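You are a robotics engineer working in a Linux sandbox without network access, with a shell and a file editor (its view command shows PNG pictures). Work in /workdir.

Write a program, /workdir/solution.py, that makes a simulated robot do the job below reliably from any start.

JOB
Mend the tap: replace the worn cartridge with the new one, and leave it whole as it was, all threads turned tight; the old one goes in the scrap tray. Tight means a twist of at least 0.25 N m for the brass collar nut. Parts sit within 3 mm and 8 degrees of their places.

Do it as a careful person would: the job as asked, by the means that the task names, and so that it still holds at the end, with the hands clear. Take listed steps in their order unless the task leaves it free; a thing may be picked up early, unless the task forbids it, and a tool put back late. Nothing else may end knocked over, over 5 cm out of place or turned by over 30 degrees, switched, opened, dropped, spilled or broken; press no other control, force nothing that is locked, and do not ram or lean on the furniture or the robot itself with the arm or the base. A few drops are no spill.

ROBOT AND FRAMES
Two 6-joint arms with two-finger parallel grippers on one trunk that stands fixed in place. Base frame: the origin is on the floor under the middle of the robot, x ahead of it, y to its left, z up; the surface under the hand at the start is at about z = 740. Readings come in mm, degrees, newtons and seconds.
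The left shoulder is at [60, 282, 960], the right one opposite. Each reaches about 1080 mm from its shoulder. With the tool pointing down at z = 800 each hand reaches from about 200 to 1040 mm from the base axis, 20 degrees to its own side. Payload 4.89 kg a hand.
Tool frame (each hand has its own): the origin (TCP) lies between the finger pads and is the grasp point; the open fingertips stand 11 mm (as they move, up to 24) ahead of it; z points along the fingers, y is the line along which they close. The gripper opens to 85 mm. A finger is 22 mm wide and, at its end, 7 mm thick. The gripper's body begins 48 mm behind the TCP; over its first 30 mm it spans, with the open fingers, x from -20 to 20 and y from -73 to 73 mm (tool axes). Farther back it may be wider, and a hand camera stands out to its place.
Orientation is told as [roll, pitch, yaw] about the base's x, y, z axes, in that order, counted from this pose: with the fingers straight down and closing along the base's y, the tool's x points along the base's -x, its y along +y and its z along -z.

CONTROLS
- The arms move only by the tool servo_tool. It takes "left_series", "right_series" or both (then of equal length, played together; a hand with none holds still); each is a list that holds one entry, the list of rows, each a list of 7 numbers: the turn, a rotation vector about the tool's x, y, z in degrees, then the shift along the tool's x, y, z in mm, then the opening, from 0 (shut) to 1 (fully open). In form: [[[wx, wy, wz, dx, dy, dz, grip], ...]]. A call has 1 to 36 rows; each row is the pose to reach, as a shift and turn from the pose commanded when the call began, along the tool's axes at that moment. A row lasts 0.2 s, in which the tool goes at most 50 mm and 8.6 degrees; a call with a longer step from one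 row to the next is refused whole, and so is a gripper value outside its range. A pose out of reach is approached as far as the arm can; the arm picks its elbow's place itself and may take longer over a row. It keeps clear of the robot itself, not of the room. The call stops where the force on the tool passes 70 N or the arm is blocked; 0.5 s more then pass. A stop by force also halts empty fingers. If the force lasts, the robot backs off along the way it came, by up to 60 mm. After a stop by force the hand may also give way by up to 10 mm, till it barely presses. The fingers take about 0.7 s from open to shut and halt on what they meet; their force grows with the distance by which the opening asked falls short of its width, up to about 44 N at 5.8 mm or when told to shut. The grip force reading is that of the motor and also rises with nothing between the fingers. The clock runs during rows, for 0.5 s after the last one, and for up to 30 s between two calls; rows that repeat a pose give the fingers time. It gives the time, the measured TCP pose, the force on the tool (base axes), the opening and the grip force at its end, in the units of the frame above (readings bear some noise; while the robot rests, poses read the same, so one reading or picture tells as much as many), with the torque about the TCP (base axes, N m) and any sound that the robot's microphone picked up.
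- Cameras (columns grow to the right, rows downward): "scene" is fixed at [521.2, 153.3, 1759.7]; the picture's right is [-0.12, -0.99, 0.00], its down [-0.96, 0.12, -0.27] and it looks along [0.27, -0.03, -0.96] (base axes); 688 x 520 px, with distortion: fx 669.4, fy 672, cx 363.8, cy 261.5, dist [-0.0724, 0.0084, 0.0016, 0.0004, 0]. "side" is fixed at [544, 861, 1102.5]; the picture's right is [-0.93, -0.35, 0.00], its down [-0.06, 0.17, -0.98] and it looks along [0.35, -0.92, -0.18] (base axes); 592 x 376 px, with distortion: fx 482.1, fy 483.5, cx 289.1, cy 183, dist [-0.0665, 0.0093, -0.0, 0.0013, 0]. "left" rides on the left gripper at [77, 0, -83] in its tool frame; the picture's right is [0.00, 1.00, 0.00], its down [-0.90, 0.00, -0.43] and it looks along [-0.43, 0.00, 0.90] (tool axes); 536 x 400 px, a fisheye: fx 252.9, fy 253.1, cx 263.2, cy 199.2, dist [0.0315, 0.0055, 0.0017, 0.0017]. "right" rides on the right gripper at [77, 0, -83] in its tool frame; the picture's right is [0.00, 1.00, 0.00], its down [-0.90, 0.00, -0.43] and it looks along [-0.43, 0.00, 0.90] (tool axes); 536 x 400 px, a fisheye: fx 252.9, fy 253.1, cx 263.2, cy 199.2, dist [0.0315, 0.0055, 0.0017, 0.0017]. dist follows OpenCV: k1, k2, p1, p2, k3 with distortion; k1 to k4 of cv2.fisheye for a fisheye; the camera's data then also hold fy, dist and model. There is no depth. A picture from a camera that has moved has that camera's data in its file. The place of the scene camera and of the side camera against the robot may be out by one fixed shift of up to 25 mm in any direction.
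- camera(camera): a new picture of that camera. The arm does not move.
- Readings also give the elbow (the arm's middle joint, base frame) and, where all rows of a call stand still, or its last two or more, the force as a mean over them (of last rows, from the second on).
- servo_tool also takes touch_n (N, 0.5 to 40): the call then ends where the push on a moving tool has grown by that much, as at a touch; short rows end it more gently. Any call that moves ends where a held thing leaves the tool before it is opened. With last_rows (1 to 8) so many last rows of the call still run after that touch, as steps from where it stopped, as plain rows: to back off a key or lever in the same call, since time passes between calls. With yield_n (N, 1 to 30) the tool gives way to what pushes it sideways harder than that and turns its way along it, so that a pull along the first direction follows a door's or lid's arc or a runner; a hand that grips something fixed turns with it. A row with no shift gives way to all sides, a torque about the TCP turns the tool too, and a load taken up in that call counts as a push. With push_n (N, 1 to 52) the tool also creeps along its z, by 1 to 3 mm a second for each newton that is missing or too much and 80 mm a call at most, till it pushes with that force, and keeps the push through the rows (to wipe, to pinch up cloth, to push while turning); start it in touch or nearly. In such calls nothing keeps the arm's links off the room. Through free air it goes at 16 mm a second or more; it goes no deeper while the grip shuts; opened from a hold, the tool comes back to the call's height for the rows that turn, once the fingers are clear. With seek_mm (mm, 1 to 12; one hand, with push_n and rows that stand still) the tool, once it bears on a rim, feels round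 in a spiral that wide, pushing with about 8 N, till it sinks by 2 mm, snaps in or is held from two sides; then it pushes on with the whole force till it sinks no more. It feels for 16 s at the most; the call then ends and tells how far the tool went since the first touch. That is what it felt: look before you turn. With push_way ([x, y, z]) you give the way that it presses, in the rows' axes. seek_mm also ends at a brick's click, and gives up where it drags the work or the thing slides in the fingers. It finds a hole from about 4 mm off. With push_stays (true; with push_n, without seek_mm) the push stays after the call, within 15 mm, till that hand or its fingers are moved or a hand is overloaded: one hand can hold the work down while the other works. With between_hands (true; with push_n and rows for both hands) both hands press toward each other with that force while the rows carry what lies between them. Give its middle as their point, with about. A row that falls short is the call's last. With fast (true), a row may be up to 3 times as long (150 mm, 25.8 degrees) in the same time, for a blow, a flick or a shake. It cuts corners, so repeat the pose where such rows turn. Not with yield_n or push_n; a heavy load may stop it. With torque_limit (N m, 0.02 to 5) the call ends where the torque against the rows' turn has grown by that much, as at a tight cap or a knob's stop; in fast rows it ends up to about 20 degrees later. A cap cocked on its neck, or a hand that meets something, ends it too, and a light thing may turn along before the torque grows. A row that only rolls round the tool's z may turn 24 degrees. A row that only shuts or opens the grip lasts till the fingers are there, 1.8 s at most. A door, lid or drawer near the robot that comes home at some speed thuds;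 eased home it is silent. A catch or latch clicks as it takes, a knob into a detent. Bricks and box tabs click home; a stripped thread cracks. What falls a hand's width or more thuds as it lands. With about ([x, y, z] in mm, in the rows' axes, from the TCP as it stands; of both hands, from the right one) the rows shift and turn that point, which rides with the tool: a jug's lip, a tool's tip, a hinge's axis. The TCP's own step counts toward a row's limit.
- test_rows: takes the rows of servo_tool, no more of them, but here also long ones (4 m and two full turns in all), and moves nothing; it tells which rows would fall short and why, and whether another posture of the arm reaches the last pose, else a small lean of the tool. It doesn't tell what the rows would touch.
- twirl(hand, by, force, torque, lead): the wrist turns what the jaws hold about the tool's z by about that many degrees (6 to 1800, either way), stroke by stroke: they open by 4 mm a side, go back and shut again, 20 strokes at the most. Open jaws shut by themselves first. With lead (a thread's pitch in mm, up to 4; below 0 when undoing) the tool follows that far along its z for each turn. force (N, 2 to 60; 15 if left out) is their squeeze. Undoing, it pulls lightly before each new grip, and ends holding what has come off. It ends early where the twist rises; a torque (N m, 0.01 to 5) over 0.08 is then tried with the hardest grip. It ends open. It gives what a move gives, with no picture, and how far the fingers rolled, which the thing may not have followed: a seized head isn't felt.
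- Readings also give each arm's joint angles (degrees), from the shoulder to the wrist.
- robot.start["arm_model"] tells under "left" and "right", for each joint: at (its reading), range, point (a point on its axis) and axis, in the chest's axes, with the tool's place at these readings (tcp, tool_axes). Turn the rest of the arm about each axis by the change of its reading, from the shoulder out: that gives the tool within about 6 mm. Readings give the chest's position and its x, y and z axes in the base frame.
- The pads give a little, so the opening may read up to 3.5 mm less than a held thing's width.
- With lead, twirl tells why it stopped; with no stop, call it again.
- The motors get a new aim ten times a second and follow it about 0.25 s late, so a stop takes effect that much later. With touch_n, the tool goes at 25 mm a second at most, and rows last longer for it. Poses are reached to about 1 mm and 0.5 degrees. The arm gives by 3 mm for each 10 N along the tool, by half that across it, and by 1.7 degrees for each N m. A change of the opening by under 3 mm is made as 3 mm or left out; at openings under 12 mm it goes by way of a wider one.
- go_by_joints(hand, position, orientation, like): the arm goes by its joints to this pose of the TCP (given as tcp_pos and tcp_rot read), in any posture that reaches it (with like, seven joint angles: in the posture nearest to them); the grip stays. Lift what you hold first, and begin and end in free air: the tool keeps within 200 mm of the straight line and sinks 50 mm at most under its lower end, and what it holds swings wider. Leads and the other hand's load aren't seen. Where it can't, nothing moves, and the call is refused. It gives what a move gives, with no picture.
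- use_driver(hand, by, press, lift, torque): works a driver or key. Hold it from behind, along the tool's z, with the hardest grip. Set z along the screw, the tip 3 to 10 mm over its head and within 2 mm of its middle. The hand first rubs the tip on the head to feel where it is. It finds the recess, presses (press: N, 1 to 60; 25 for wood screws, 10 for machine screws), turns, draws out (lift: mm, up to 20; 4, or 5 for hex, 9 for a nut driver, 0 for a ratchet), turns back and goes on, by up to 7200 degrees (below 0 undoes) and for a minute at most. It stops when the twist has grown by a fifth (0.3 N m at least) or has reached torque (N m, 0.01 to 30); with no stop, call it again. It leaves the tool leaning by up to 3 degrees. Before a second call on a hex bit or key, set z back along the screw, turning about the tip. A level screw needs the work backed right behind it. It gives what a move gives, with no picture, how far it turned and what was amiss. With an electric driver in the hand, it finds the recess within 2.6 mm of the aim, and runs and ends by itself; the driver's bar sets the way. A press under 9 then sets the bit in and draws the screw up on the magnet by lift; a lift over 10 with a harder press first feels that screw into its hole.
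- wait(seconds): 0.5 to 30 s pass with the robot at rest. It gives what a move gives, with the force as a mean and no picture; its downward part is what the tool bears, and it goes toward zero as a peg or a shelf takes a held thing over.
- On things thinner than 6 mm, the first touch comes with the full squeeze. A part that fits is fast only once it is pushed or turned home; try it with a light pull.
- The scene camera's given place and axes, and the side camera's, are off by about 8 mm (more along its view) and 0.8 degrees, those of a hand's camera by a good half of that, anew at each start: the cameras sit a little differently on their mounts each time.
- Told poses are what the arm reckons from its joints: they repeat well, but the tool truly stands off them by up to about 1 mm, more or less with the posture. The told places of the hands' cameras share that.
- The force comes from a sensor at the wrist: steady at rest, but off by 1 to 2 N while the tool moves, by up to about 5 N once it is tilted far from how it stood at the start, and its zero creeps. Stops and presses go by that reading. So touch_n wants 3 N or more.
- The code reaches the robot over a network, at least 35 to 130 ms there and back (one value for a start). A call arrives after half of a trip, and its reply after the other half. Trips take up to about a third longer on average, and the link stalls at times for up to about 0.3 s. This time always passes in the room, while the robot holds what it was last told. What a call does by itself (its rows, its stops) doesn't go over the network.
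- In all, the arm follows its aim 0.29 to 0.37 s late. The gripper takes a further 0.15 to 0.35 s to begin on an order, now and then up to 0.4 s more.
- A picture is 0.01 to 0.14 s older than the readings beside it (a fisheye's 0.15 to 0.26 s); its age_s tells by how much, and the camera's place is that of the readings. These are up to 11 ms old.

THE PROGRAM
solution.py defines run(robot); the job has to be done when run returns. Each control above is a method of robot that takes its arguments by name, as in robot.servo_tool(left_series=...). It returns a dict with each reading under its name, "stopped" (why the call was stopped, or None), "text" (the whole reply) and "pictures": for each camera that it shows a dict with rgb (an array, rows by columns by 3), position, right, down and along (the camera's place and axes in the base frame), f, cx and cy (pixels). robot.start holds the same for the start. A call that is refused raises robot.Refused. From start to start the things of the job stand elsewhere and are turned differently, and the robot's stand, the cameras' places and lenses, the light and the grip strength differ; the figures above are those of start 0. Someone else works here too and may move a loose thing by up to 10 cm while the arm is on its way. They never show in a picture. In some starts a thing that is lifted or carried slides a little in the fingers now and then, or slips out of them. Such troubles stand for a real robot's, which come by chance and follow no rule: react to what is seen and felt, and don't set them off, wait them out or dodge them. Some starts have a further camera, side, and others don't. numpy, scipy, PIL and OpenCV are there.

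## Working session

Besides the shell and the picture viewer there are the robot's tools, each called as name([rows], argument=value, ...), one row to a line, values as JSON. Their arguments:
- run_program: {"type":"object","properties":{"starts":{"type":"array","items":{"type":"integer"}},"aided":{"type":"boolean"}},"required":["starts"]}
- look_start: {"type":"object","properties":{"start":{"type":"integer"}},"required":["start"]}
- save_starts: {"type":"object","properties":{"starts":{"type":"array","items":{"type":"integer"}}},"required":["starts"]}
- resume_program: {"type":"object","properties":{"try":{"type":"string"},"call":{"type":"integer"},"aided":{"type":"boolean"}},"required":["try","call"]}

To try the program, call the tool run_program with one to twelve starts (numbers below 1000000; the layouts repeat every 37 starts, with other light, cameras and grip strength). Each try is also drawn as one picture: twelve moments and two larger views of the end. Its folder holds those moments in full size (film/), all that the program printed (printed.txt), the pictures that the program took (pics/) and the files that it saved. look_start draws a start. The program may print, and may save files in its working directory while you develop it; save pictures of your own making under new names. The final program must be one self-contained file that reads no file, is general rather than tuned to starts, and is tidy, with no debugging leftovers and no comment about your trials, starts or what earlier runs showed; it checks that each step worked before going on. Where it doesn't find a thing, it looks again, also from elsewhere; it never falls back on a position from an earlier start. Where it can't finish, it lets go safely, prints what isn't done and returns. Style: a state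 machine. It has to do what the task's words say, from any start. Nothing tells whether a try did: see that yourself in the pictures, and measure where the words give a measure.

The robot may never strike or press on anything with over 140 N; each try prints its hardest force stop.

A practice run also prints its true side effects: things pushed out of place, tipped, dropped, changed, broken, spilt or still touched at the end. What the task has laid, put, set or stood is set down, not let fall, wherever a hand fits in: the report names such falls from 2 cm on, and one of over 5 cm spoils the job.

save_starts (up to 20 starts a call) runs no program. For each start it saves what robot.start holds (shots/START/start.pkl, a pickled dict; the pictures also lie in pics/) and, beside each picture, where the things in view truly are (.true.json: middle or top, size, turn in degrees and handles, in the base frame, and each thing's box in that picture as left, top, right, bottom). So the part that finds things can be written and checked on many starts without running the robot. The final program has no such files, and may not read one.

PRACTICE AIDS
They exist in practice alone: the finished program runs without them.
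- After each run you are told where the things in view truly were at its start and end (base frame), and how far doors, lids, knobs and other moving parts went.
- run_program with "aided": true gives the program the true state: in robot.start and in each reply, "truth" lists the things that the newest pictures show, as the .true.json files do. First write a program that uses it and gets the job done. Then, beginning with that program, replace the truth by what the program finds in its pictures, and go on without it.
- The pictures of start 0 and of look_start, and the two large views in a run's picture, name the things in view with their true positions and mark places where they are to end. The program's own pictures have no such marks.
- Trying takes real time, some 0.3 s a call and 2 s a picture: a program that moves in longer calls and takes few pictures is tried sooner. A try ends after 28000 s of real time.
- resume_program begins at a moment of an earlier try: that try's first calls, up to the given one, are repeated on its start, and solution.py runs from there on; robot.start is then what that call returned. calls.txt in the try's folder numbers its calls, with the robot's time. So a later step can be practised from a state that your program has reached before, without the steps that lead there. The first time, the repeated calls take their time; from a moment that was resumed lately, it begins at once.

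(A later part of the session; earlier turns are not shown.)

```bash
cd /workdir && sed -n 1,340p src/30_job.py
```

```text
# ---------------------------------------------------------------------------- the job

class State(Enum):
    SURVEY = auto()
    GAUGE = auto()
    CHOOSE = auto()
    TAKE_OFF = auto()
    LAY_DOWN = auto()
    SCRAP = auto()
    FIND = auto()
    STAND_UP = auto()
    PICK_UP = auto()
    DRAG_CLEAR = auto()
    FIT = auto()
    TIGHTEN = auto()
    CHECK_SEAT = auto()
    RECOVER = auto()
    LET_GO = auto()
    WITHDRAW = auto()
    END = auto()


MISSING = 3.5               # a part is not on the tap if the fingertips get this far below its top
NUT_PITCH = 1.5
NUT_THREAD = 5.0            # how far the nut sinks from resting on its thread to tight
NUT_TORQUE = 0.6            # N m
STROKE = 300.0              # turn of the wrist with one grip on the nut
PUSH = 52.0                 # force that takes a push fit home
LEAN_CHOICES = (0, -20, 20, -35, 35, -50)
UPRIGHT_FAVOUR = 0.08       # how much better another lie has to match before it is believed
PATIENCE = 30               # choices that one step of the plan may take


def winding_cost(wound):
    return 2 * lack(125, wound) + 200 * lack(162, wound)


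class Repair:
    def __init__(self, robot):
        self.robot = robot
        self.arms = [Arm(robot, side) for side in ("left", "right")]
        self.arm = self.fitter = self.arms[0]
        self.parts = tap_parts()
        self.lever, self.dome, self.ring, self.nut, self.worn, self.new = self.parts
        covers = [self.lever, self.dome, self.ring, self.nut]
        self.plan = ([(part, Place.BENCH) for part in covers] + [(self.worn, Place.TRAY), (self.new, Place.TAP)]
                     + [(part, Place.TAP) for part in reversed(covers)])
        self.part, self.goal = self.plan[0]
        self.choices = 0
        self.false_taps = []
        self.taken_spots = []
        self.vain_poses = []
        self.laid_for_swing = None

    def run(self):
        handlers = {
            State.SURVEY: self.survey, State.GAUGE: self.gauge, State.CHOOSE: self.choose,
            State.TAKE_OFF: self.take_off, State.LAY_DOWN: self.lay_down, State.SCRAP: self.scrap,
            State.FIND: self.find, State.STAND_UP: self.stand_up, State.PICK_UP: self.pick_up,
            State.DRAG_CLEAR: self.drag_clear, State.FIT: self.fit, State.TIGHTEN: self.tighten,
            State.CHECK_SEAT: self.check_seat, State.RECOVER: self.recover, State.LET_GO: self.let_go,
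            State.WITHDRAW: self.withdraw,
        }
        ways_out = {State.LET_GO: State.WITHDRAW, State.WITHDRAW: State.END}
        state = State.SURVEY
        while state is not State.END:
            try:
                state = handlers[state]()
            except Dropped:
                print(f"The {self.part.name} slipped out of the fingers.")
                state = ways_out.get(state, State.RECOVER)
            except Blocked:
                print(f"The {self.arm.side} arm met something on its way.")
                state = ways_out.get(state, State.WITHDRAW if state in (State.SURVEY, State.GAUGE) else State.CHOOSE)
            except (Stuck, self.robot.Refused) as trouble:
                print(f"Cannot go on: {trouble}.")
                state = ways_out.get(state, State.LET_GO)
        for part, goal in self.plan:
            print(f"Not done: {part.name} to be put {goal.value}.")
        if not self.plan:
            print("The tap is mended.")

    # ------------------------------------------------------------------------ states

    def survey(self):
        """Find the tap roughly, and choose the arm that reaches it best."""
        self.scene = self.look_over_bench()
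        middle = np.array([700.0, 0.0])
        self.tap = match(self.scene, TAP_LOOK, middle, 650, 5, BENCH_Z, np.arange(-60, 61, 5), self.false_taps)
        self.arm = self.fitter = max(self.arms, key=lambda arm: arm.spare_reach(pose_at(self.tap.xy, TRAVEL_Z)))
        return State.GAUGE

    def gauge(self):
        """Measure the tap, and with it the cameras, on the two dots of the lever; then place all else."""
        arm, foot_z = self.arm, BENCH_Z + self.lever.seat
        views = [arm.look_down_at(self.tap.xy, self.tap.yaw, TRAVEL_Z + 100)]
        tap = match(views[0], TAP_LOOK, self.tap.xy, 80, 2.5, BENCH_Z, self.tap.yaw + np.arange(-14, 15, 2))
        views.append(arm.look_down_at(tap.xy, tap.yaw))
        for turn in (-50, -100, 100, 50, 0):
            arm.travel(pose_at(tap.xy, TRAVEL_Z, tap.yaw + turn))
            views.append(arm.look())
        marks = {}
        for view in views:
            hub = match(view, LEVER_LOOK, tap.xy, 35, 0.5, foot_z, [tap.yaw])
            if hub.score > 0.65:
                hub = trace_upright(view, DOT_EDGES, hub, foot_z)
                marks[view] = at(hub.xy + 4 * heading(hub.yaw), foot_z + self.lever.upright.height)
        trim, mark, worst = fit_trim(marks) if len(marks) > 3 else (None, None, math.inf)
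        if worst > 2.0:
            self.false_taps.append(Obstacle(self.tap.xy, self.tap.xy, 20 * len(self.false_taps) - 8, 0))
            if len(self.false_taps) > 5:
                raise Stuck("the tap is not to be found")
            return State.SURVEY
        views[0].set_trim(trim)
        arm.trim, tap.xy = trim, mark - 4 * heading(tap.yaw)
        tap.yaw = trace_upright(views[0], PLATE_EDGES, tap, BENCH_Z).yaw
        tap.xy = mark - 4 * heading(tap.yaw)
        self.scene.position += at(tap.xy - self.tap.xy, 0)
        self.tap = tap
        self.tray = match(self.scene, TRAY_LOOK, tap.xy, 650, 6, BENCH_Z)
        self.new.xy = match(self.scene, NEW_LOOK, tap.xy, 450, 2.5, BENCH_Z).xy
        self.leaflet = match(self.scene, LEAFLET_LOOK, tap.xy, 300, 5, BENCH_Z, tap.yaw + np.arange(-40, 41, 2.5))
        return State.CHOOSE

    def choose(self):
        """Pick the next state from where the part in turn is and where it has to go."""
        if not self.plan:
            return State.WITHDRAW
        self.part, self.goal = part, goal = self.plan[0]
        self.choices += 1
        if self.choices > PATIENCE:
            raise Stuck(f"the {part.name} will not go {goal.value}")
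        if part.place is not Place.HAND:
            return State.TAKE_OFF if part.place is Place.TAP else State.FIND
        if goal is Place.TRAY and self.arm is self.scrapper() and not part.lean:
            return State.SCRAP
        if goal is Place.TAP and self.arm is self.fitter and part.true:
            return State.FIT
        return State.LAY_DOWN

    def take_off(self):
        """Pull the part off the tap; the nut is unscrewed first."""
        arm, part = self.use(self.fitter), self.part
        foot_z = self.feel_foot()
        if part.home_z is None:
            if abs(foot_z - BENCH_Z - part.seat) > 5:
                raise Stuck(f"the {part.name} is not felt on the tap")
            part.home_z = foot_z
        elif foot_z < part.home_z - MISSING:
            return State.RECOVER
        self.straddle(foot_z)
        if not (arm.grip(part.upright.width, 5.0) and (part is not self.nut or self.unscrew())
                and arm.rise(min(30, TRAVEL_Z - arm.aim[2]), 2.5)):
            arm.open_to(part.upright.width + 20)
            return State.CHOOSE
        part.place, part.lie, part.twist, part.lean, part.true = Place.HAND, part.upright, 0.0, 0.0, False
        self.new.home_z = self.worn.home_z
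        return State.CHOOSE

    def lay_down(self):
        """Set the part on a bare spot in reach of the arm that needs it next, or where it can be stood up."""
        arm, part = self.arm, self.part
        fallen = part.lie is not part.upright and part is not self.worn
        xy, yaw = self.swing_spot() if fallen else self.bare_spot()
        self.laid_for_swing = Sighting(xy, yaw) if fallen else None
        pose = self.unwound(part.grip_pose(xy, yaw))
        self.carry(pose)
        if not self.set_down(pose):
            self.taken_spots.append((xy, 30))
            return State.CHOOSE
        part.xy, part.yaw = xy, yaw
        return self.step_done() if self.goal is Place.BENCH and not fallen else State.CHOOSE

    def scrap(self):
        """Set the worn cartridge in the tray, with a last look that the tray is still there."""
        self.find_tray()
        if self.arm is not self.scrapper():
            return State.CHOOSE
        pose = self.tray_pose(self.arm)
        self.carry(pose)
        floor = grid(self.tray.xy, 40, 2, BENCH_Z + 20)
        moved = self.arm.look().colour_at("bench", floor).mean() > 0.15
        if (not moved or self.choices > 4) and self.set_down(pose):
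            self.part.xy = self.tray.xy
        return State.CHOOSE

    def find(self):
        """Look for the loose part, from straight above where the arm reaches, and see how it lies."""
        part = self.part
        best = None
        for count, xy in enumerate(self.likely_places()):
            best = max(filter(None, [best, self.look_for_part(xy)]), key=lambda found: found[0].score)
            as_left = best[1] is part.lie and length(best[0].xy - part.xy) < 25
            if best[0].score > (0.5 if as_left else 0.78 - 0.012 * count):
                break
        else:
            if best[0].score < 0.58:
                raise Stuck(f"the {part.name} is not to be found")
        seen, lie, view = best
        part.lie, part.xy, part.yaw, part.true = lie, seen.xy, seen.yaw if lie.look.period else part.yaw, False
        if self.goal is Place.TRAY and self.in_tray(view):
            part.place = Place.TRAY
            return self.step_done()
        arm = self.use(self.picker(part.xy))
        if not arm.trim.any():
            self.trim_camera()
            return State.CHOOSE
        if lie is part.upright:
            self.measure(view, seen)
        elif self.laid_for_swing and length(part.xy - self.laid_for_swing.xy) < 30:
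            if abs(wrap(part.yaw - self.laid_for_swing.yaw, 180)) < 20:
                return State.STAND_UP
        if self.goal is Place.BENCH and part.true and length(part.xy - self.tray.xy) > 110:
            return self.step_done()
        return State.PICK_UP

    def stand_up(self):
        """Swing a fallen part back onto its foot; a further try is made a little way off."""
        arm, part, lie, swing = self.arm, self.part, self.part.lie, self.part.lie.swing
        self.laid_for_swing = None
        self.taken_spots.append((part.xy, -80))
        start = self.unwound(pinching(part.xy, swing.heights[0], part.yaw, swing.leans[0]))
        tilts = np.linspace((swing.leans[0], 0), (swing.leans[1], swing.roll), 22)
        heights = [12 + abs(heading(length(tilt - tilts[0]))) @ swing.heights for tilt in tilts]
        arm.opening = lie.width + 20
        arm.travel(at_height(start, TRAVEL_Z))
        arm.settle()
        arm.move(start, 5.0, touch_n=6)
        if arm.grip(lie.width):
            arm.go([pinching(part.xy, height, start[5], *tilt) for height, tilt in zip(heights, tilts)])
            arm.feel_down(arm.aim[2] - 24, 4.0, 1.5)
            arm.open_to(lie.width + 4)
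        arm.open_to(lie.width + 20)
        arm.move(drawn_back(arm.aim, 70), 15.0)
        return State.CHOOSE

    def pick_up(self):
        """Take the part from the bench, with a last look that it is still there."""
        arm, part, lie = self.arm, self.part, self.part.lie
        pose = self.plan_grip()
        if self.hindrance(pose) > 600 and self.way_out(self.obstacles(), 35).any():
            return State.DRAG_CLEAR
        self.vain_poses.append(pose)
        opening = arm.opening
        self.approach(pose, lie.height + FINGERTIP + 10 - lie.hold)
        if self.choices % 3:
            seen = match(arm.look(), lie.look, part.xy, 40, 1, BENCH_Z, [part.yaw])
            if seen.score < 0.2 or length(seen.xy - part.xy) > 8:
                return State.CHOOSE
        arm.move(pose, 4.0, touch_n=5)
        short = length(arm.pose[:3] - pose[:3])
        if short > 9 or not arm.grip(lie.width, 4.0):
            arm.open_to(opening)
            arm.move(drawn_back(pose, 70), 15.0)
            return State.CHOOSE
        self.vain_poses.clear()
        part.place = Place.HAND
        part.true = part.true and not part.lean and short < 2.5
        shift = self.way_out(self.tap_obstacles(), 5)
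        if shift.any():
            arm.move(arm.aim + np.r_[shift, 2, np.zeros(3)], 5.0, touch_n=15)
        arm.rise(15, 5.0)
        return State.CHOOSE

    def drag_clear(self):
        """Draw a part that the fingers cannot get round into the open, with their tips set lightly on it."""
        arm, part = self.arm, self.part
        arm.opening = 0.0
        pose = min((self.unwound(pinching(xy, part.lie.height, yaw, lean))
                    for xy, yaw, lean in itertools.product(part.top_points(), range(0, 360, 30), LEAN_CHOICES)),
                   key=self.hindrance)
        self.vain_poses.append(pose)
        self.approach(pose, 25)
        arm.move(drawn_back(pose, 12 - part.lie.height), 2.0, touch_n=4)
        shift = self.way_out(self.obstacles(), 35)
        arm.press(6.0, steps(arm.aim, arm.aim + np.r_[shift, np.zeros(4)], 4.0))
        arm.move(drawn_back(arm.aim, 60), 15.0)
        part.xy = part.xy + shift
        return State.CHOOSE

    def fit(self):
        """Lower the part onto the tap, feeling round if it catches, and push it home."""
        arm, part = self.arm, self.part
        home = self.unwound(pose_at(self.tap.xy, part.home_z + part.upright.hold, self.tap.yaw + part.twist))
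        self.carry(home)
        arm.settle()
        shifts = [(0, 0, turn) for turn in ((0, 4, -4) if part is self.lever else (0,))]
        for dx, dy, turn in shifts + [(1.5, 0, 0), (-1.5, 0, 0), (0, 1.5, 0), (0, -1.5, 0), (3, 0, 0), (-3, 0, 0)]:
            arm.move(pose_at(self.tap.xy + turned((dx, dy), home[5]), arm.aim[2], home[5] + turn))
            if arm.feel_down(home[2] - 10, 6.0, 2.5) < home[2] + part.entry:
                break
            arm.rise(4)
        else:
            part.true = False
            return State.CHOOSE
        if part.push_fit:
            arm.feel_down(min(home[2], arm.aim[2]) - 14, 30.0, 1.5)
        arm.open_to(part.upright.width + 20)
        part.place = Place.TAP
        return State.TIGHTEN if part is self.nut else State.CHECK_SEAT

    def tighten(self):
        """Run the nut down, if it rests square on its thread, until it takes the torque."""
        arm, part = self.arm, self.part
        foot_z = self.feel_foot()
        if not -2 < foot_z - part.home_z < NUT_THREAD + 2:
            return State.CHOOSE
        self.straddle(foot_z)
        for _ in range(4):
            arm.twirl(by=1800, force=30, lead=NUT_PITCH, torque=NUT_TORQUE)
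            if "torque asked for" in arm.stopped:
                return State.CHECK_SEAT
        return State.CHOOSE

    def check_seat(self):
        """The part has to sit as deep as it did at first; press on it until it has snapped in."""
        arm, part = self.arm, self.part
        excess = self.feel_foot() - part.home_z
        for _ in range(2):
            loose = part.snaps and "snap" not in "".join(arm.sounds[-1:])
            if part.push_fit and -2 < excess < part.entry and (excess > 0.7 or loose):
                arm.press(PUSH, [arm.aim] * 14)
                excess = self.feel_foot() - part.home_z
        return self.step_done() if abs(excess) < 1.5 else State.CHOOSE

    def recover(self):
        """Work out whether a part that slipped still hangs in the fingers, is back on the tap or has fallen."""
        arm, part = self.arm, self.part
        aloft = length(arm.pose[:2] - self.tap.xy) > 30 and arm.pose[2] > BENCH_Z + part.lie.hold + 35
        if part.place is Place.HAND and aloft and arm.grip(30.0, 27.0):
            part.true = False
            return State.LAY_DOWN
        part.place, part.xy = Place.BENCH, arm.pose[:2]
        arm.open_to(part.upright.width + 20)
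        if arm is self.fitter and length(part.xy - self.tap.xy) < 250 and self.feel_foot() > part.home_z - MISSING:
            part.place = Place.TAP
            if self.goal is Place.TAP:
                return State.TIGHTEN if part is self.nut else State.CHECK_SEAT
```

```bash
cd /workdir && sed -n 341,700p src/30_job.py; cat src/90_dev.py
```

```text
        return State.CHOOSE

    def let_go(self):
        if self.arm.held_width:
            self.lay_down()
        return State.WITHDRAW

    def withdraw(self):
        self.arm.open_to(max(self.arm.opening, self.part.lie.width + 10))
        self.arm.park()
        return State.END

    # ------------------------------------------------------------------------ choosing

    def step_done(self):
        self.plan.pop(0)
        self.choices, self.laid_for_swing = 0, None
        self.arm.sounds.clear()
        return State.CHOOSE

    def use(self, arm):
        if arm is not self.arm:
            self.arm.park()
            self.arm = arm
        return arm

    def user(self):
        """The arm that is to take the part in turn to its goal."""
        return self.scrapper() if self.goal is Place.TRAY else self.fitter

    def picker(self, xy):
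        """The arm that takes the part from a place on the bench: the one that needs it, if it reaches."""
        over = pose_at(xy, BENCH_Z + self.part.upright.height + FINGERTIP + 10)
        if self.user().spare_reach(over) > 0:
            return self.user()
        return max(self.arms, key=lambda arm: arm.spare_reach(over))

    def scrapper(self):
        """The arm that puts the worn cartridge in the tray: the fitter, unless it had to lean far."""
        return min(self.arms, key=lambda arm: (max(-self.tray_pose(arm)[4], 14), arm is not self.fitter))

    def tray_pose(self, arm):
        """The pose, leaning no more than the reach asks for, that sets the worn cartridge in the tray."""
        yaw, lie = arm.azimuth(self.tray.xy), self.worn.lie
        far = arm.spare_reach(pose_at(self.tray.xy, BENCH_Z + lie.hold + 45)) < 0
        xy = self.tray.xy - 15 * (far or lie is not self.worn.upright) * heading(yaw)
        for lean in range(0, 31, 2):
            pose = drawn_back(pose_at(xy, BENCH_Z + 4 + 17.5 * heading(lean)[1], yaw, lean), lie.hold)
            if arm.spare_reach(at_height(pose, pose[2] + 35)) > 0:
                break
        return pose

    def unwound(self, pose):
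        """The same pose, as nearly as the wrist allows, with the yaw at which that is least wound."""
        ahead = self.arm.azimuth(pose[:2])
        return np.r_[pose[:5], ahead + np.clip(wrap(pose[5] - ahead), -168, 168)]

    def tap_obstacles(self):
        """Body, stem and spout."""
        tap = self.tap.xy
        return [Obstacle(tap, tap, 29, 120), Obstacle(tap, tap, 8, 138),
                Obstacle(tap, tap - 108 * heading(self.tap.yaw), 15, 66, 30)]

    def obstacles(self):
        """The tap, the tray's rim, the sloping leaflet and the other loose parts."""
        found = self.tap_obstacles()
        corners = self.tray.xy + turned([(70, 55), (-70, 55), (-70, -55), (70, -55)], self.tray.yaw)
        found += [Obstacle(corners[k - 1], corners[k], 3, 24) for k in range(4)]
        if self.leaflet.score > 0.7:
            found += [Obstacle(*self.leaflet.xy + turned([(x, -200), (x, 200)], self.leaflet.yaw), 20, 1.3 * x)
                      for x in range(20, 221, 40)]
        return found + [Obstacle(*part.spine()[[0, -1]], part.radius, part.lie.height + 5)
                        for part in self.other_loose_parts()]

    def other_loose_parts(self):
        return [part for part in self.parts if part.place in (Place.BENCH, Place.TRAY) and part is not self.part]

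    def rate_spots(self, arms, wanted):
        """A grid of spots, the bare bench round each, and what speaks against it for a part that wants room."""
        places = grid(self.tap.xy, 700, 5, BENCH_Z)
        xy = places[..., :2]
        bare = cv2.medianBlur((self.scene.colour_at("bench", places) > 0.5).astype(np.uint8), 3)
        room = bare = 5 * cv2.distanceTransform(bare, cv2.DIST_L2, 5)
        taken = [(self.tap.xy, 110), (self.tray.xy, 130)] + self.taken_spots
        taken += [(part.xy, part.extent + 25) for part in self.parts if part.place is Place.BENCH]
        for centre, radius in taken:
            room = np.minimum(room, length(xy - centre) - radius)
        cost = length(xy - self.tap.xy) + 20 * lack(room, wanted) + 80 * lack(room, 50)
        for arm in arms:
            away = length(xy - arm.pivot[:2])
            cost += 5 * lack(190, abs(away - 620)) + 100 * lack(940 - away, wanted)
        return xy, bare, cost

    def bare_spot(self):
        """A spot and yaw for the part near the tap, in reach of this arm and of the one that needs it next."""
        xy, _, cost = self.rate_spots([self.arm, self.user()], 75)
        return xy[np.unravel_index(cost.argmin(), cost.shape)], self.tap.yaw

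    def swing_spot(self):
        """A spot and yaw for the fallen part at which the wrist has room to swing across the arm."""
        arm = self.arm
        xy, bare, cost = self.rate_spots([arm], 120)
        outward = (xy - arm.pivot[:2]) / (length(xy - arm.pivot[:2])[..., None] + 1)
        ways = -arm.mirror * np.array([90, 65, 115])
        costs = np.array([cost, cost + 100, cost + 100])
        for (number, way), aside in itertools.product(enumerate(ways), range(-260, 261, 65)):
            wrist = xy + aside * turned(outward, way)
            costs[number] += 2 * lack(sample(bare, (wrist - xy[0, 0]) / 5), 80)
            costs[number] += 20 * lack(length(wrist - arm.rest[:2] * [1, -1]), 300)
            costs[number] += sum(lack(thing.beside(wrist), 100) * min(thing.top, 100) / 2 for thing in self.obstacles())
        number, row, column = np.unravel_index(costs.argmin(), costs.shape)
        spot_yaw = arm.azimuth(xy[row, column]) + ways[number]
        return xy[row, column], spot_yaw + 90 * arm.mirror * bool(self.part.lie.swing.roll)

    def room(self, pose):
        """The least distance of hand and wrist from the obstacles on their way into a pose."""
        hand = hand_points(self.arm.opening) @ tool_axes(pose).T
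        way_in = np.vstack([hand + drawn_back(pose, back)[:3] for back in (0, 12, 24, 40, 70)])
        wrist = self.arm.wrist(pose)
        return min(min(thing.distance(way_in), thing.distance(wrist) - 70) for thing in self.obstacles())

    def hindrance(self, pose):
        """What speaks against a pose: too little room or reach, a wound or leaning wrist, a vain try of it."""
        room, wound = self.room(pose), abs(pose[5] - self.arm.azimuth(pose[:2]))
        tries = sum(length(pose[:3] - vain[:3]) < 10 and length(pose[3:] - vain[3:]) < 25 for vain in self.vain_poses)
        return (20 * lack(room, 10) + 200 * lack(room, 3) + 200 * lack(self.arm.spare_reach(pose), 0)
                + winding_cost(wound) + (150 + abs(pose[4])) * bool(pose[4]) + 350 * tries)

    def plan_grip(self):
        """Choose twist, lean and opening of the hand: clear of all else, in reach, and as plain as may be."""
        arm, part = self.arm, self.part

        def adopt(choice):
            part.twist, part.lean, arm.opening = choice
            return self.unwound(part.grip_pose(part.xy, part.yaw))

        def cost(choice):
            hindrance = self.hindrance(adopt(choice))
            wound_at_tap = abs(wrap(self.tap.yaw + part.twist - self.fitter.azimuth(self.tap.xy)))
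            return hindrance + winding_cost(wound_at_tap) * part.true + abs(wrap(part.twist)) / 4 - arm.opening

        openings = part.lie.width + 22, part.lie.width + 12
        return adopt(min(itertools.product(part.lie.twists, LEAN_CHOICES, openings), key=cost))

    def way_out(self, obstacles, margin):
        """The shortest level shift that takes the part that far clear of the obstacles, or as far as it can."""
        def room(shift):
            return min(thing.beside(self.part.spine() + shift).min() for thing in obstacles) - self.part.radius

        def worth(shift):
            rooms = [room(share * shift) for share in np.linspace(0, 1, 5)]
            return min(rooms[-1], margin) + 3 * min(0, min(rooms) - min(rooms[0], 0) + 1)

        if room(np.zeros(2)) >= margin:
            return np.zeros(2)
        return max((distance * heading(yaw) for distance in range(0, 100, 10) for yaw in range(0, 360, 15)), key=worth)

    # ------------------------------------------------------------------------ handling

    def feel_foot(self):
        """Touch the top of the part on the tap, again if the result is unforeseen; gives the height of its foot."""
        arm, part = self.arm, self.part
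        above = part.upright.height + FINGERTIP
        arm.travel(pose_at(self.tap.xy, TRAVEL_Z + 10 * (part is self.new), self.tap.yaw))
        arm.settle()
        arm.open_to(part.feeler)
        heights = [BENCH_Z + part.seat]
        while len(heights) < 4:
            heights.append(arm.feel_down(heights[0] + above - 7) - above)
            arm.rise(4)
            if abs(heights[-1] - heights[-2]) < 1.2:
                break
            arm.settle()
        return heights[-1]

    def straddle(self, foot_z):
        """Bring the open fingers from the top of the part on the tap down to either side of it."""
        arm, lie = self.arm, self.part.upright
        arm.open_to(lie.width + 20)
        arm.feel_down(foot_z + lie.hold, 8.0, 5.0)

    def unscrew(self):
        """Turn the gripped nut back under a light pull until it comes away; tells whether it did."""
        arm, z, width = self.arm, self.arm.aim[2], self.nut.upright.width
        middle = arm.azimuth(self.tap.xy)
        for _ in range(8):
            z += NUT_PITCH * (middle + STROKE / 2 - arm.aim[5]) / 360
            arm.move(pose_at(self.tap.xy, z + 2, middle + STROKE / 2), turn=20.0, torque_limit=2.5)
            if arm.move(at_height(arm.aim, z + 10), 2.0, touch_n=12):
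                return True
            arm.open_to(width + 12)
            arm.move(pose_at(self.tap.xy, z, middle - STROKE / 2), turn=20.0)
            if not arm.grip(width):
                break
        return False

    def approach(self, pose, gap):
        """Come down from the travel height, at the last along the fingers, to that far short of a pose."""
        arm = self.arm
        entry = arm.nearest(drawn_back(pose, 70))
        arm.travel(at_height(entry, TRAVEL_Z))
        arm.settle()
        arm.go(steps(arm.aim, entry, 5.0), touch_n=10)
        arm.go(steps(entry, arm.nearest(drawn_back(pose, gap)), 5.0), touch_n=10)

    def carry(self, goal):
        """Take the held part over a pose, no higher than it has to go over the tap and the things on the bench."""
        arm, part = self.arm, self.part
        low = BENCH_Z + 85 + part.lie.hold + abs(part.lean)

        def raised(pose):
            clear = length(pose[:2] - self.tap.xy) - part.extent - 55
            return arm.nearest(at_height(pose, min(max(TRAVEL_Z - clear, low), TRAVEL_Z)))

        start, end = raised(arm.aim), raised(goal)
        arm.go(steps(arm.aim, start, 20.0) + [start] + [raised(pose) for pose in steps(start, end, 20.0)])

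    def set_down(self, pose):
        """Lower the held part until it rests, and let go if that is at about this pose; tells whether it was."""
        arm, part = self.arm, self.part
        if not arm.move(arm.nearest(at_height(pose, pose[2] + 21)), 5.0, touch_n=6):
            return False
        arm.feel_down(pose[2] - 10, 4.0)
        arm.open_to(part.lie.width + 20)
        part.place = Place.BENCH
        arm.move(arm.nearest(drawn_back(arm.aim, 35)))
        return True

    # ------------------------------------------------------------------------ finding

    def look_over_bench(self):
        for arm in self.arms:
            arm.park()
        return View(self.robot.camera(camera="scene")["pictures"]["scene"])

    def find_tray(self):
        """Look at the tray, past what the hand holds; if it has gone, look over the whole bench for it."""
        arm = self.arm
        for _ in range(3):
            view = arm.look_down_at(self.tray.xy + 110 * heading(arm.azimuth(self.tray.xy) + 90))
            seen = match(view, TRAY_LOOK, self.tray.xy, 160, 3, BENCH_Z)
            if seen.score > 0.55:
                self.tray = seen
                return
            scene = self.look_over_bench()
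            scene.position = self.scene.position
            self.tray = match(scene, TRAY_LOOK, self.tap.xy, 700, 6, BENCH_Z)
        raise Stuck("the scrap tray is not to be found")

    def in_tray(self, view):
        """Whether the view shows the tray round the part."""
        tray = match(view, TRAY_LOOK, self.tray.xy, 110, 3, BENCH_Z)
        return tray.score > 0.55 and np.all(abs(turned(self.part.xy - tray.xy, -tray.yaw)) < [58, 43])

    def likely_places(self):
        """Where to look for the part: where it was, where the bench has changed, round the tap, and past glare."""
        yield self.part.xy
        scene = self.look_over_bench()
        scene.position = self.scene.position
        places = grid(self.tap.xy, 700, 3, BENCH_Z + 15)
        covered = (self.scene.colour_at("bench", places) > 0.6) & (scene.colour_at("bench", places) < 0.4)
        count, labels = cv2.connectedComponents((cv2.blur(covered.astype(np.float32), (9, 9)) > 0.25).astype(np.uint8))
        blobs = [places[labels == label].mean(axis=0)[:2] for label in range(1, count)]
        unknown = [xy for xy in blobs if all(thing.beside(xy) > 10 for thing in self.standing_things())]
        hints = sorted(unknown, key=lambda xy: length(xy - self.part.xy))
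        yield from hints[:6]
        yield from (self.tap.xy + 110 * heading(self.tap.yaw + yaw) for yaw in (-140, -50, 50, 140))
        yield self.tray.xy
        yield from (xy + [0, side] for xy in [self.part.xy] + hints[:2] for side in (-100, 100))
        yield from (self.tap.xy + 260 * heading(self.tap.yaw + yaw) for yaw in (-100, -140, 180, 140, 100))

    def standing_things(self):
        return [thing for thing in self.obstacles() if thing.bottom < 0]

    def look_from_above(self, xy):
        """A view of a place from straight above, or from as near to that as reach and room allow."""
        arm = self.arm
        poses = [pose_at(xy + CAMERA_ARM * heading(yaw), z, yaw) for z in (TRAVEL_Z, TRAVEL_Z + 150)
                 for yaw in arm.azimuth(xy) + np.array([0, 130, -130])]
        arm.travel(max(poses, key=lambda pose: 10 * min(self.room(arm.nearest(pose)), 20)
                       + min(arm.spare_reach(pose), 0) - pose[2] / 5))
        return arm.look()

    def look_for_part(self, xy):
        """The best sighting of the part about a place, with the way it lies and the view that shows it."""
        found = None
        for _ in range(3):
            self.use(self.picker(xy))
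            view = self.look_from_above(xy)
            sightings = {lie: spot(view, lie.look, xy, 140, BENCH_Z, self.standing_things()) for lie in self.part.lies}
            sightings[self.part.upright].score += UPRIGHT_FAVOUR
            lie, seen = max(sightings.items(), key=lambda item: item[1].score)
            if found and found[0].score > 0.85 and seen.score < 0.6:
                break
            found = seen, lie, view
            if seen.score < 0.52 or length(seen.xy - xy) < 20:
                break
            xy = seen.xy
        return found

    def measure(self, view, seen):
        """Sharpen the place and yaw of the upright part, and judge whether they can be trusted."""
        part = self.part
        traced = trace_upright(view, part.edges, seen, BENCH_Z)
        part.xy, trust = traced.xy, 1.0
        if part is self.lever:
            part.yaw = traced.yaw
        if part is self.new:
            lug = lug_sighting(view, part.xy)
            part.yaw, trust = lug.yaw, lug.score
        beside_plate = np.max(abs(turned(part.xy - self.tap.xy, -self.tap.yaw)) - [55, 70]) > part.radius - 3
        part.true = beside_plate and trust > 0.6 or self.choices > 8

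    def trim_camera(self):
        """Trim the camera of the helping arm on the part, seen from three sides."""
        arm, part = self.arm, self.part
        views = [arm.look_down_at(part.xy, arm.azimuth(part.xy) + turn) for turn in (-110, 110, 0)]
        z = BENCH_Z + part.lie.height / 2
        marks = {view: at(spot(view, part.lie.look, part.xy, 30, BENCH_Z).xy, z) for view in views}
        arm.trim, part.xy, _ = fit_trim(marks)


def run(robot):
    Repair(robot).run()


# ======================================================================= DEV ONLY
import pickle, time, sys
np.set_printoptions(suppress=True, precision=2, linewidth=200)
_DEV = {'job': None, 'n': 0, 'truth': [], 'state': '', 'log': open('log.txt', 'w')}
_NAMES = {'lever': 'chrome tap lever', 'dome cover': 'chrome dome cover', 'stop ring': 'red stop ring', 'collar nut': 'brass collar nut', 'worn cartridge': 'worn cartridge', 'new cartridge': 'new cartridge'}
def L(*a):
    print(*a, file=_DEV['log'], flush=True)
def _true(part):
    for t in _DEV['truth']:
        if t['name'] == _NAMES[part.name]:
            yaw = t['yaw'] + 90; c = np.array(t['centre'][:2], float)
            c = c + heading(yaw) * {'lever': 31.5, 'worn cartridge': 1.5, 'new cartridge': 1.5}.get(part.name, 0)
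            return c, t['foot_top_z'][0], wrap(yaw), t['tilt']
class _Proxy:
    def __init__(s, r): s.r = r; s.start = r.start; s.Refused = r.Refused; s.last = None
    def __getattr__(s, name):
        def call(**kw):
            _DEV['n'] += 1
            if _DEV['n'] > DEV_MAX: raise SystemError('too many calls')
            o = getattr(s.r, name)(**kw); job = _DEV['job']
            if 'truth' in o: _DEV['truth'] = o['truth']
            side = kw.get('hand') or kw.get('camera') or ('left' if 'left_series' in kw else 'right')
            f = sys._getframe(1); who = []
            while f and len(who) < 8:
                if f.f_code.co_name not in ('play', 'move', 'follow', 'go', '<listcomp>', '<genexpr>', 'wrapped', 'run', '<module>') and f.f_code.co_filename == call.__code__.co_filename: who.append(f.f_code.co_name)
                f = f.f_back
            tr = _true(job.part)
            if name == 'camera':
                who += ['dev', 'dev']; p = dict(o['pictures'][side]); tag = '%03d_%s_%s' % (_DEV['n'], who[1] if who[0] == 'look' and who[1] != 'look_down_at' else who[min(2, len(who) - 1)], job.part.name.split()[0])
                p['rgb'] = cv2.imencode('.png', p['rgb'])[1]
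                pickle.dump(dict(pic=p, pose=job.arm.pose, trim=job.arm.trim, truth=o.get('truth'), tr=tr, twist=job.part.twist, xy=job.part.xy, tap=getattr(job, 'tap', None) and (job.tap.xy, job.tap.yaw)), open(tag + '.pkl', 'wb'))
                L('   PIC', tag, tr or ''); return o
            p = np.array(o[side + '_tcp_pos']); r = np.array(o[side + '_tcp_rot'])
            rel = ''
            if tr:
                d = tr[0] - p[:2]; rel = '| part x%.1f y%.1f h%.1f yaw%.0f tilt%d foot%d' % (d @ heading(r[2]), d @ heading(r[2] + 90), p[2] - tr[1], wrap(tr[2] - r[2]), tr[3], tr[1])
            ex = {k: v for k, v in o.items() if not k.startswith(('left', 'right', 'chest', 'text', 'truth', 'pictures', 'stop', 'time'))}
            g = {k: v for k, v in kw.items() if k in ('touch_n', 'torque_limit', 'push_n', 'by')}
            L('%3d t%.0f %s %s' % (_DEV['n'], o['time'], side[0], '<'.join(who[:2])), g or '', p.round(1), r.round(1), 'F', np.round(o[side + '_ft_force'], 0).astype(int), 'Tz', o[side + '_torque'][2], 'w', o[side + '_width'], rel, (o.get('stopped') or '').replace('the force on the tool changed by as much as was asked', 'TOUCH').split('; the commanded')[0][:150], ex or '')
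            return o
        return call
def _wrapf(name):
    f = globals()[name]
    def wrapped(*a, **k):
        r = f(*a, **k)
        if sys._getframe(1).f_code.co_name == 'spot': return r
        L('     ', name, [n for n, v in globals().items() if len(a) > 1 and v is a[1]], r); return r
    globals()[name] = wrapped
for _n in ('match', 'spot', 'trace_upright', 'lug_sighting', 'fit_trim'):
    if _n in globals(): _wrapf(_n)
def _wrapm(name, state):
    f = getattr(Repair, name)
    def wrapped(s, *a, **k):
        if state and name != 'choose':
            L('==', name.upper(), s.part.name); _DEV['state'] += ' ' + name + ('(%s)' % s.part.name.split()[0] if name in ('take_off', 'find') else '')
        r = f(s, *a, **k)
        if not state: L('     ', name, r)
        if name == 'gauge': L('   TAP', s.tap)
        if name in ('take_off', 'pick_up') and s.arm.held_width and DEV_PICS: s.arm.look()
        return r
    setattr(Repair, name, wrapped)
for _s in State:
    if _s is not State.END: _wrapm(_s.name.lower(), True)
for _n in ('feel_foot', 'plan_grip', 'bare_spot', 'in_tray', 'way_out'):
    if hasattr(Repair, _n): _wrapm(_n, False)
DEV_PICS = False; DEV_MAX = 650
def run(robot):
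    t0 = time.time()
    job = _DEV['job'] = Repair(_Proxy(robot))
    try: job.run()
    finally: L('STATES', _DEV['state']); print('real %.0f' % (time.time() - t0))
```

```bash
cd /workdir && for s in 1 2 13 34 21; do echo "-- $s"; grep EXP runs/028_start$s/log.txt | cut -c5-80; done; tail -22 runs/028_start1/log.txt | cut -c1-330; grep -l leant runs/028*/log.txt
```

```text
-- 1
lever EXC Blocked() ('tilt', 0, 'foot', 740.0) lie False 42
dome EXC Blocked() ('tilt', 0, 'foot', 828.0) lie 0 44
stop EXC Blocked() None lie 0 46
-- 2
lever found STAND_UP ('tilt', 177, 'foot', 734.0) lie 1 55
lever found PICK_UP ('tilt', 0, 'foot', 740.0) lie 0 68
-- 13
lever found STAND_UP ('tilt', 177, 'foot', 734.0) lie 1 54
lever found PICK_UP ('tilt', 0, 'foot', 740.0) lie 0 67
dome found STAND_UP None lie 1 110
dome found PICK_UP ('tilt', 0, 'foot', 740.0) lie 0 123
stop found STAND_UP ('tilt', 90, 'foot', 740.0) lie 1 166
stop found PICK_UP ('tilt', 0, 'foot', 740.0) lie 0 179
collar found STAND_UP ('tilt', 90, 'foot', 731.0) lie 2 253
collar found PICK_UP ('tilt', 0, 'foot', 740.0) lie 0 266
collar EXC Blocked() ('tilt', 0, 'foot', 740.0) lie False 267
new found STAND_UP ('tilt', 84, 'foot', 737.0) lie 1 299
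new found PICK_UP ('tilt', 0, 'foot', 740.0) lie 0 312
-- 34
lever found STAND_UP ('tilt', 177, 'foot', 734.0) lie 1 55
lever found PICK_UP ('tilt', 0, 'foot', 740.0) lie 0 71
-- 21
lever found STAND_UP ('tilt', 177, 'foot', 734.0) lie 1 54
lever found PICK_UP ('tilt', 0, 'foot', 740.0) lie 0 67
dome found STAND_UP ('tilt', 180, 'foot', 740.0) lie 1 107
dome found PICK_UP ('tilt', 0, 'foot', 740.0) lie 0 120
stop found PICK_UP ('tilt', 0, 'foot', 740.0) lie 0 160
collar found STAND_UP ('tilt', 90, 'foot', 731.0) lie 2 234
collar found PICK_UP ('tilt', 0, 'foot', 740.0) lie 0 247
collar found STAND_UP None lie 1 260
collar found PICK_UP ('tilt', 180, 'foot', 740.0) lie 1 276
collar found PICK_UP ('tilt', 180, 'foot', 740.0) lie 1 289
collar found PICK_UP ('tilt', 180, 'foot', 740.0) lie 1 302
collar found STAND_UP ('tilt', 180, 'foot', 740.0) lie 1 320
new found STAND_UP ('tilt', 84, 'foot', 737.0) lie 1 373
new found PICK_UP ('tilt', 0, 'foot', 740.0) lie 0 386
 34 t54 l rise<take_off  [777.7  50.2 915.7] [-0.1 -0.1 -8. ] F [ 0  0 -1] Tz 0.01 w 44.0 | part x0.6 y-0.5 h25.7 yaw0 tilt0 foot890  {'heard': 'pop'}
 35 t59 l carry  [612.4 215.5 850. ] [ 0.   0.  44.6] F [ 0  0 -1] Tz 0.0 w 44.0 | part x-0.2 y-0.1 h25.0 yaw0 tilt0 foot825  
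 36 t62 l set_down {'touch_n': 6} [612.7 215.  785.6] [ 0.1  0.  44.6] F [0 0 0] Tz 0.0 w 44.0 | part x-0.1 y0.5 h25.6 yaw0 tilt0 foot760  
 37 t65 l feel_down<set_down {'touch_n': 4.0} [612.7 215.  765.3] [ 0.   0.  44.6] F [0 0 0] Tz 0.0 w 44.0 | part x-0.1 y0.5 h25.3 yaw0 tilt0 foot740 stopped in row 13 (left hand): TOUCH 
 38 t67 l open_to<set_down  [612.7 215.  765.3] [ 0.   0.  44.6] F [0 0 0] Tz 0.0 w 64.0 | part x-0.1 y0.5 h25.3 yaw0 tilt0 foot740  
 39 t68 l set_down  [612.4 215.  799.9] [ 0.   0.  44.6] F [0 1 0] Tz -0.01 w 64.0 | part x0.1 y0.3 h59.9 yaw0 tilt0 foot740  
== STAND_UP lever
 40 t69 l travel<stand_up  [612.3 215.  926. ] [ 0.   0.  44.6] F [0 0 0] Tz -0.01 w 47.2 | part x0.2 y0.2 h186.0 yaw0 tilt0 foot740  
 41 t75 l travel<stand_up  [579.5 182.2 926.3] [  -0.2   59.8 -113.9] F [2 4 3] Tz -0.05 w 47.2 | part x-43.5 y16.6 h186.3 yaw159 tilt0 foot740  
 42 t76 l travel<stand_up  [577.4 180.5 926.5] [   0.2   63.7 -124.3] F [3 4 2] Tz -0.09 w 47.2 | part x-48.4 y9.2 h186.5 yaw169 tilt0 foot740  
EXP lever EXC Blocked() ('tilt', 0, 'foot', 740.0) lie False 42
 43 t78 l open_to  [663.3 212.7 868.8] [ 68.9  67.3 -48.7] F [214  76 -30] Tz 2.86 w 65.6 | part x-35.6 y-36.6 h128.8 yaw94 tilt0 foot740 stopped in row 1 (left hand): the force on the tool passed its limit at 558 N (the readings are from after the stop) 
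== TAKE_OFF dome cover
 44 t80 l travel<feel_foot  [696.  233.  927.7] [ 65.1  71.4 -48.4] F [148  22 -59] Tz 5.93 w 76.4 | part x190.6 y-60.9 h99.7 yaw40 tilt0 foot828  
EXP dome EXC Blocked() ('tilt', 0, 'foot', 828.0) lie 0 44
 45 t81 l open_to  [645.4 231.9 789.8] [ 74.1  63.7 -41.8] F [ 88  32 101] Tz 2.18 w 66.8 | part x219.3 y-47.9 h-38.2 yaw34 tilt0 foot828 stopped in row 1 (left hand): the force on the tool passed its limit at 216 N (the readings are from after the stop) 
== TAKE_OFF stop ring
 46 t82 l travel<feel_foot  [660.3 242.5 841.4] [ 72.7  63.8 -40. ] F [3 6 4] Tz -0.06 w 80.0  stopped in row 3 (left hand): the force on the tool passed its limit at 122 N (the readings are from after the stop) 
EXP stop EXC Blocked() None lie 0 46
 47 t85 l open_to  [658.9 237.9 849.7] [ 70.6  61.7 -41.9] F [2 5 3] Tz -0.15 w 80.4   
== TAKE_OFF collar nut
 48 t87 l travel<feel_foot  [655.  236.7 933.5] [ 68.3  61.4 -43.9] F [2 5 2] Tz -0.15 w 80.4   
```

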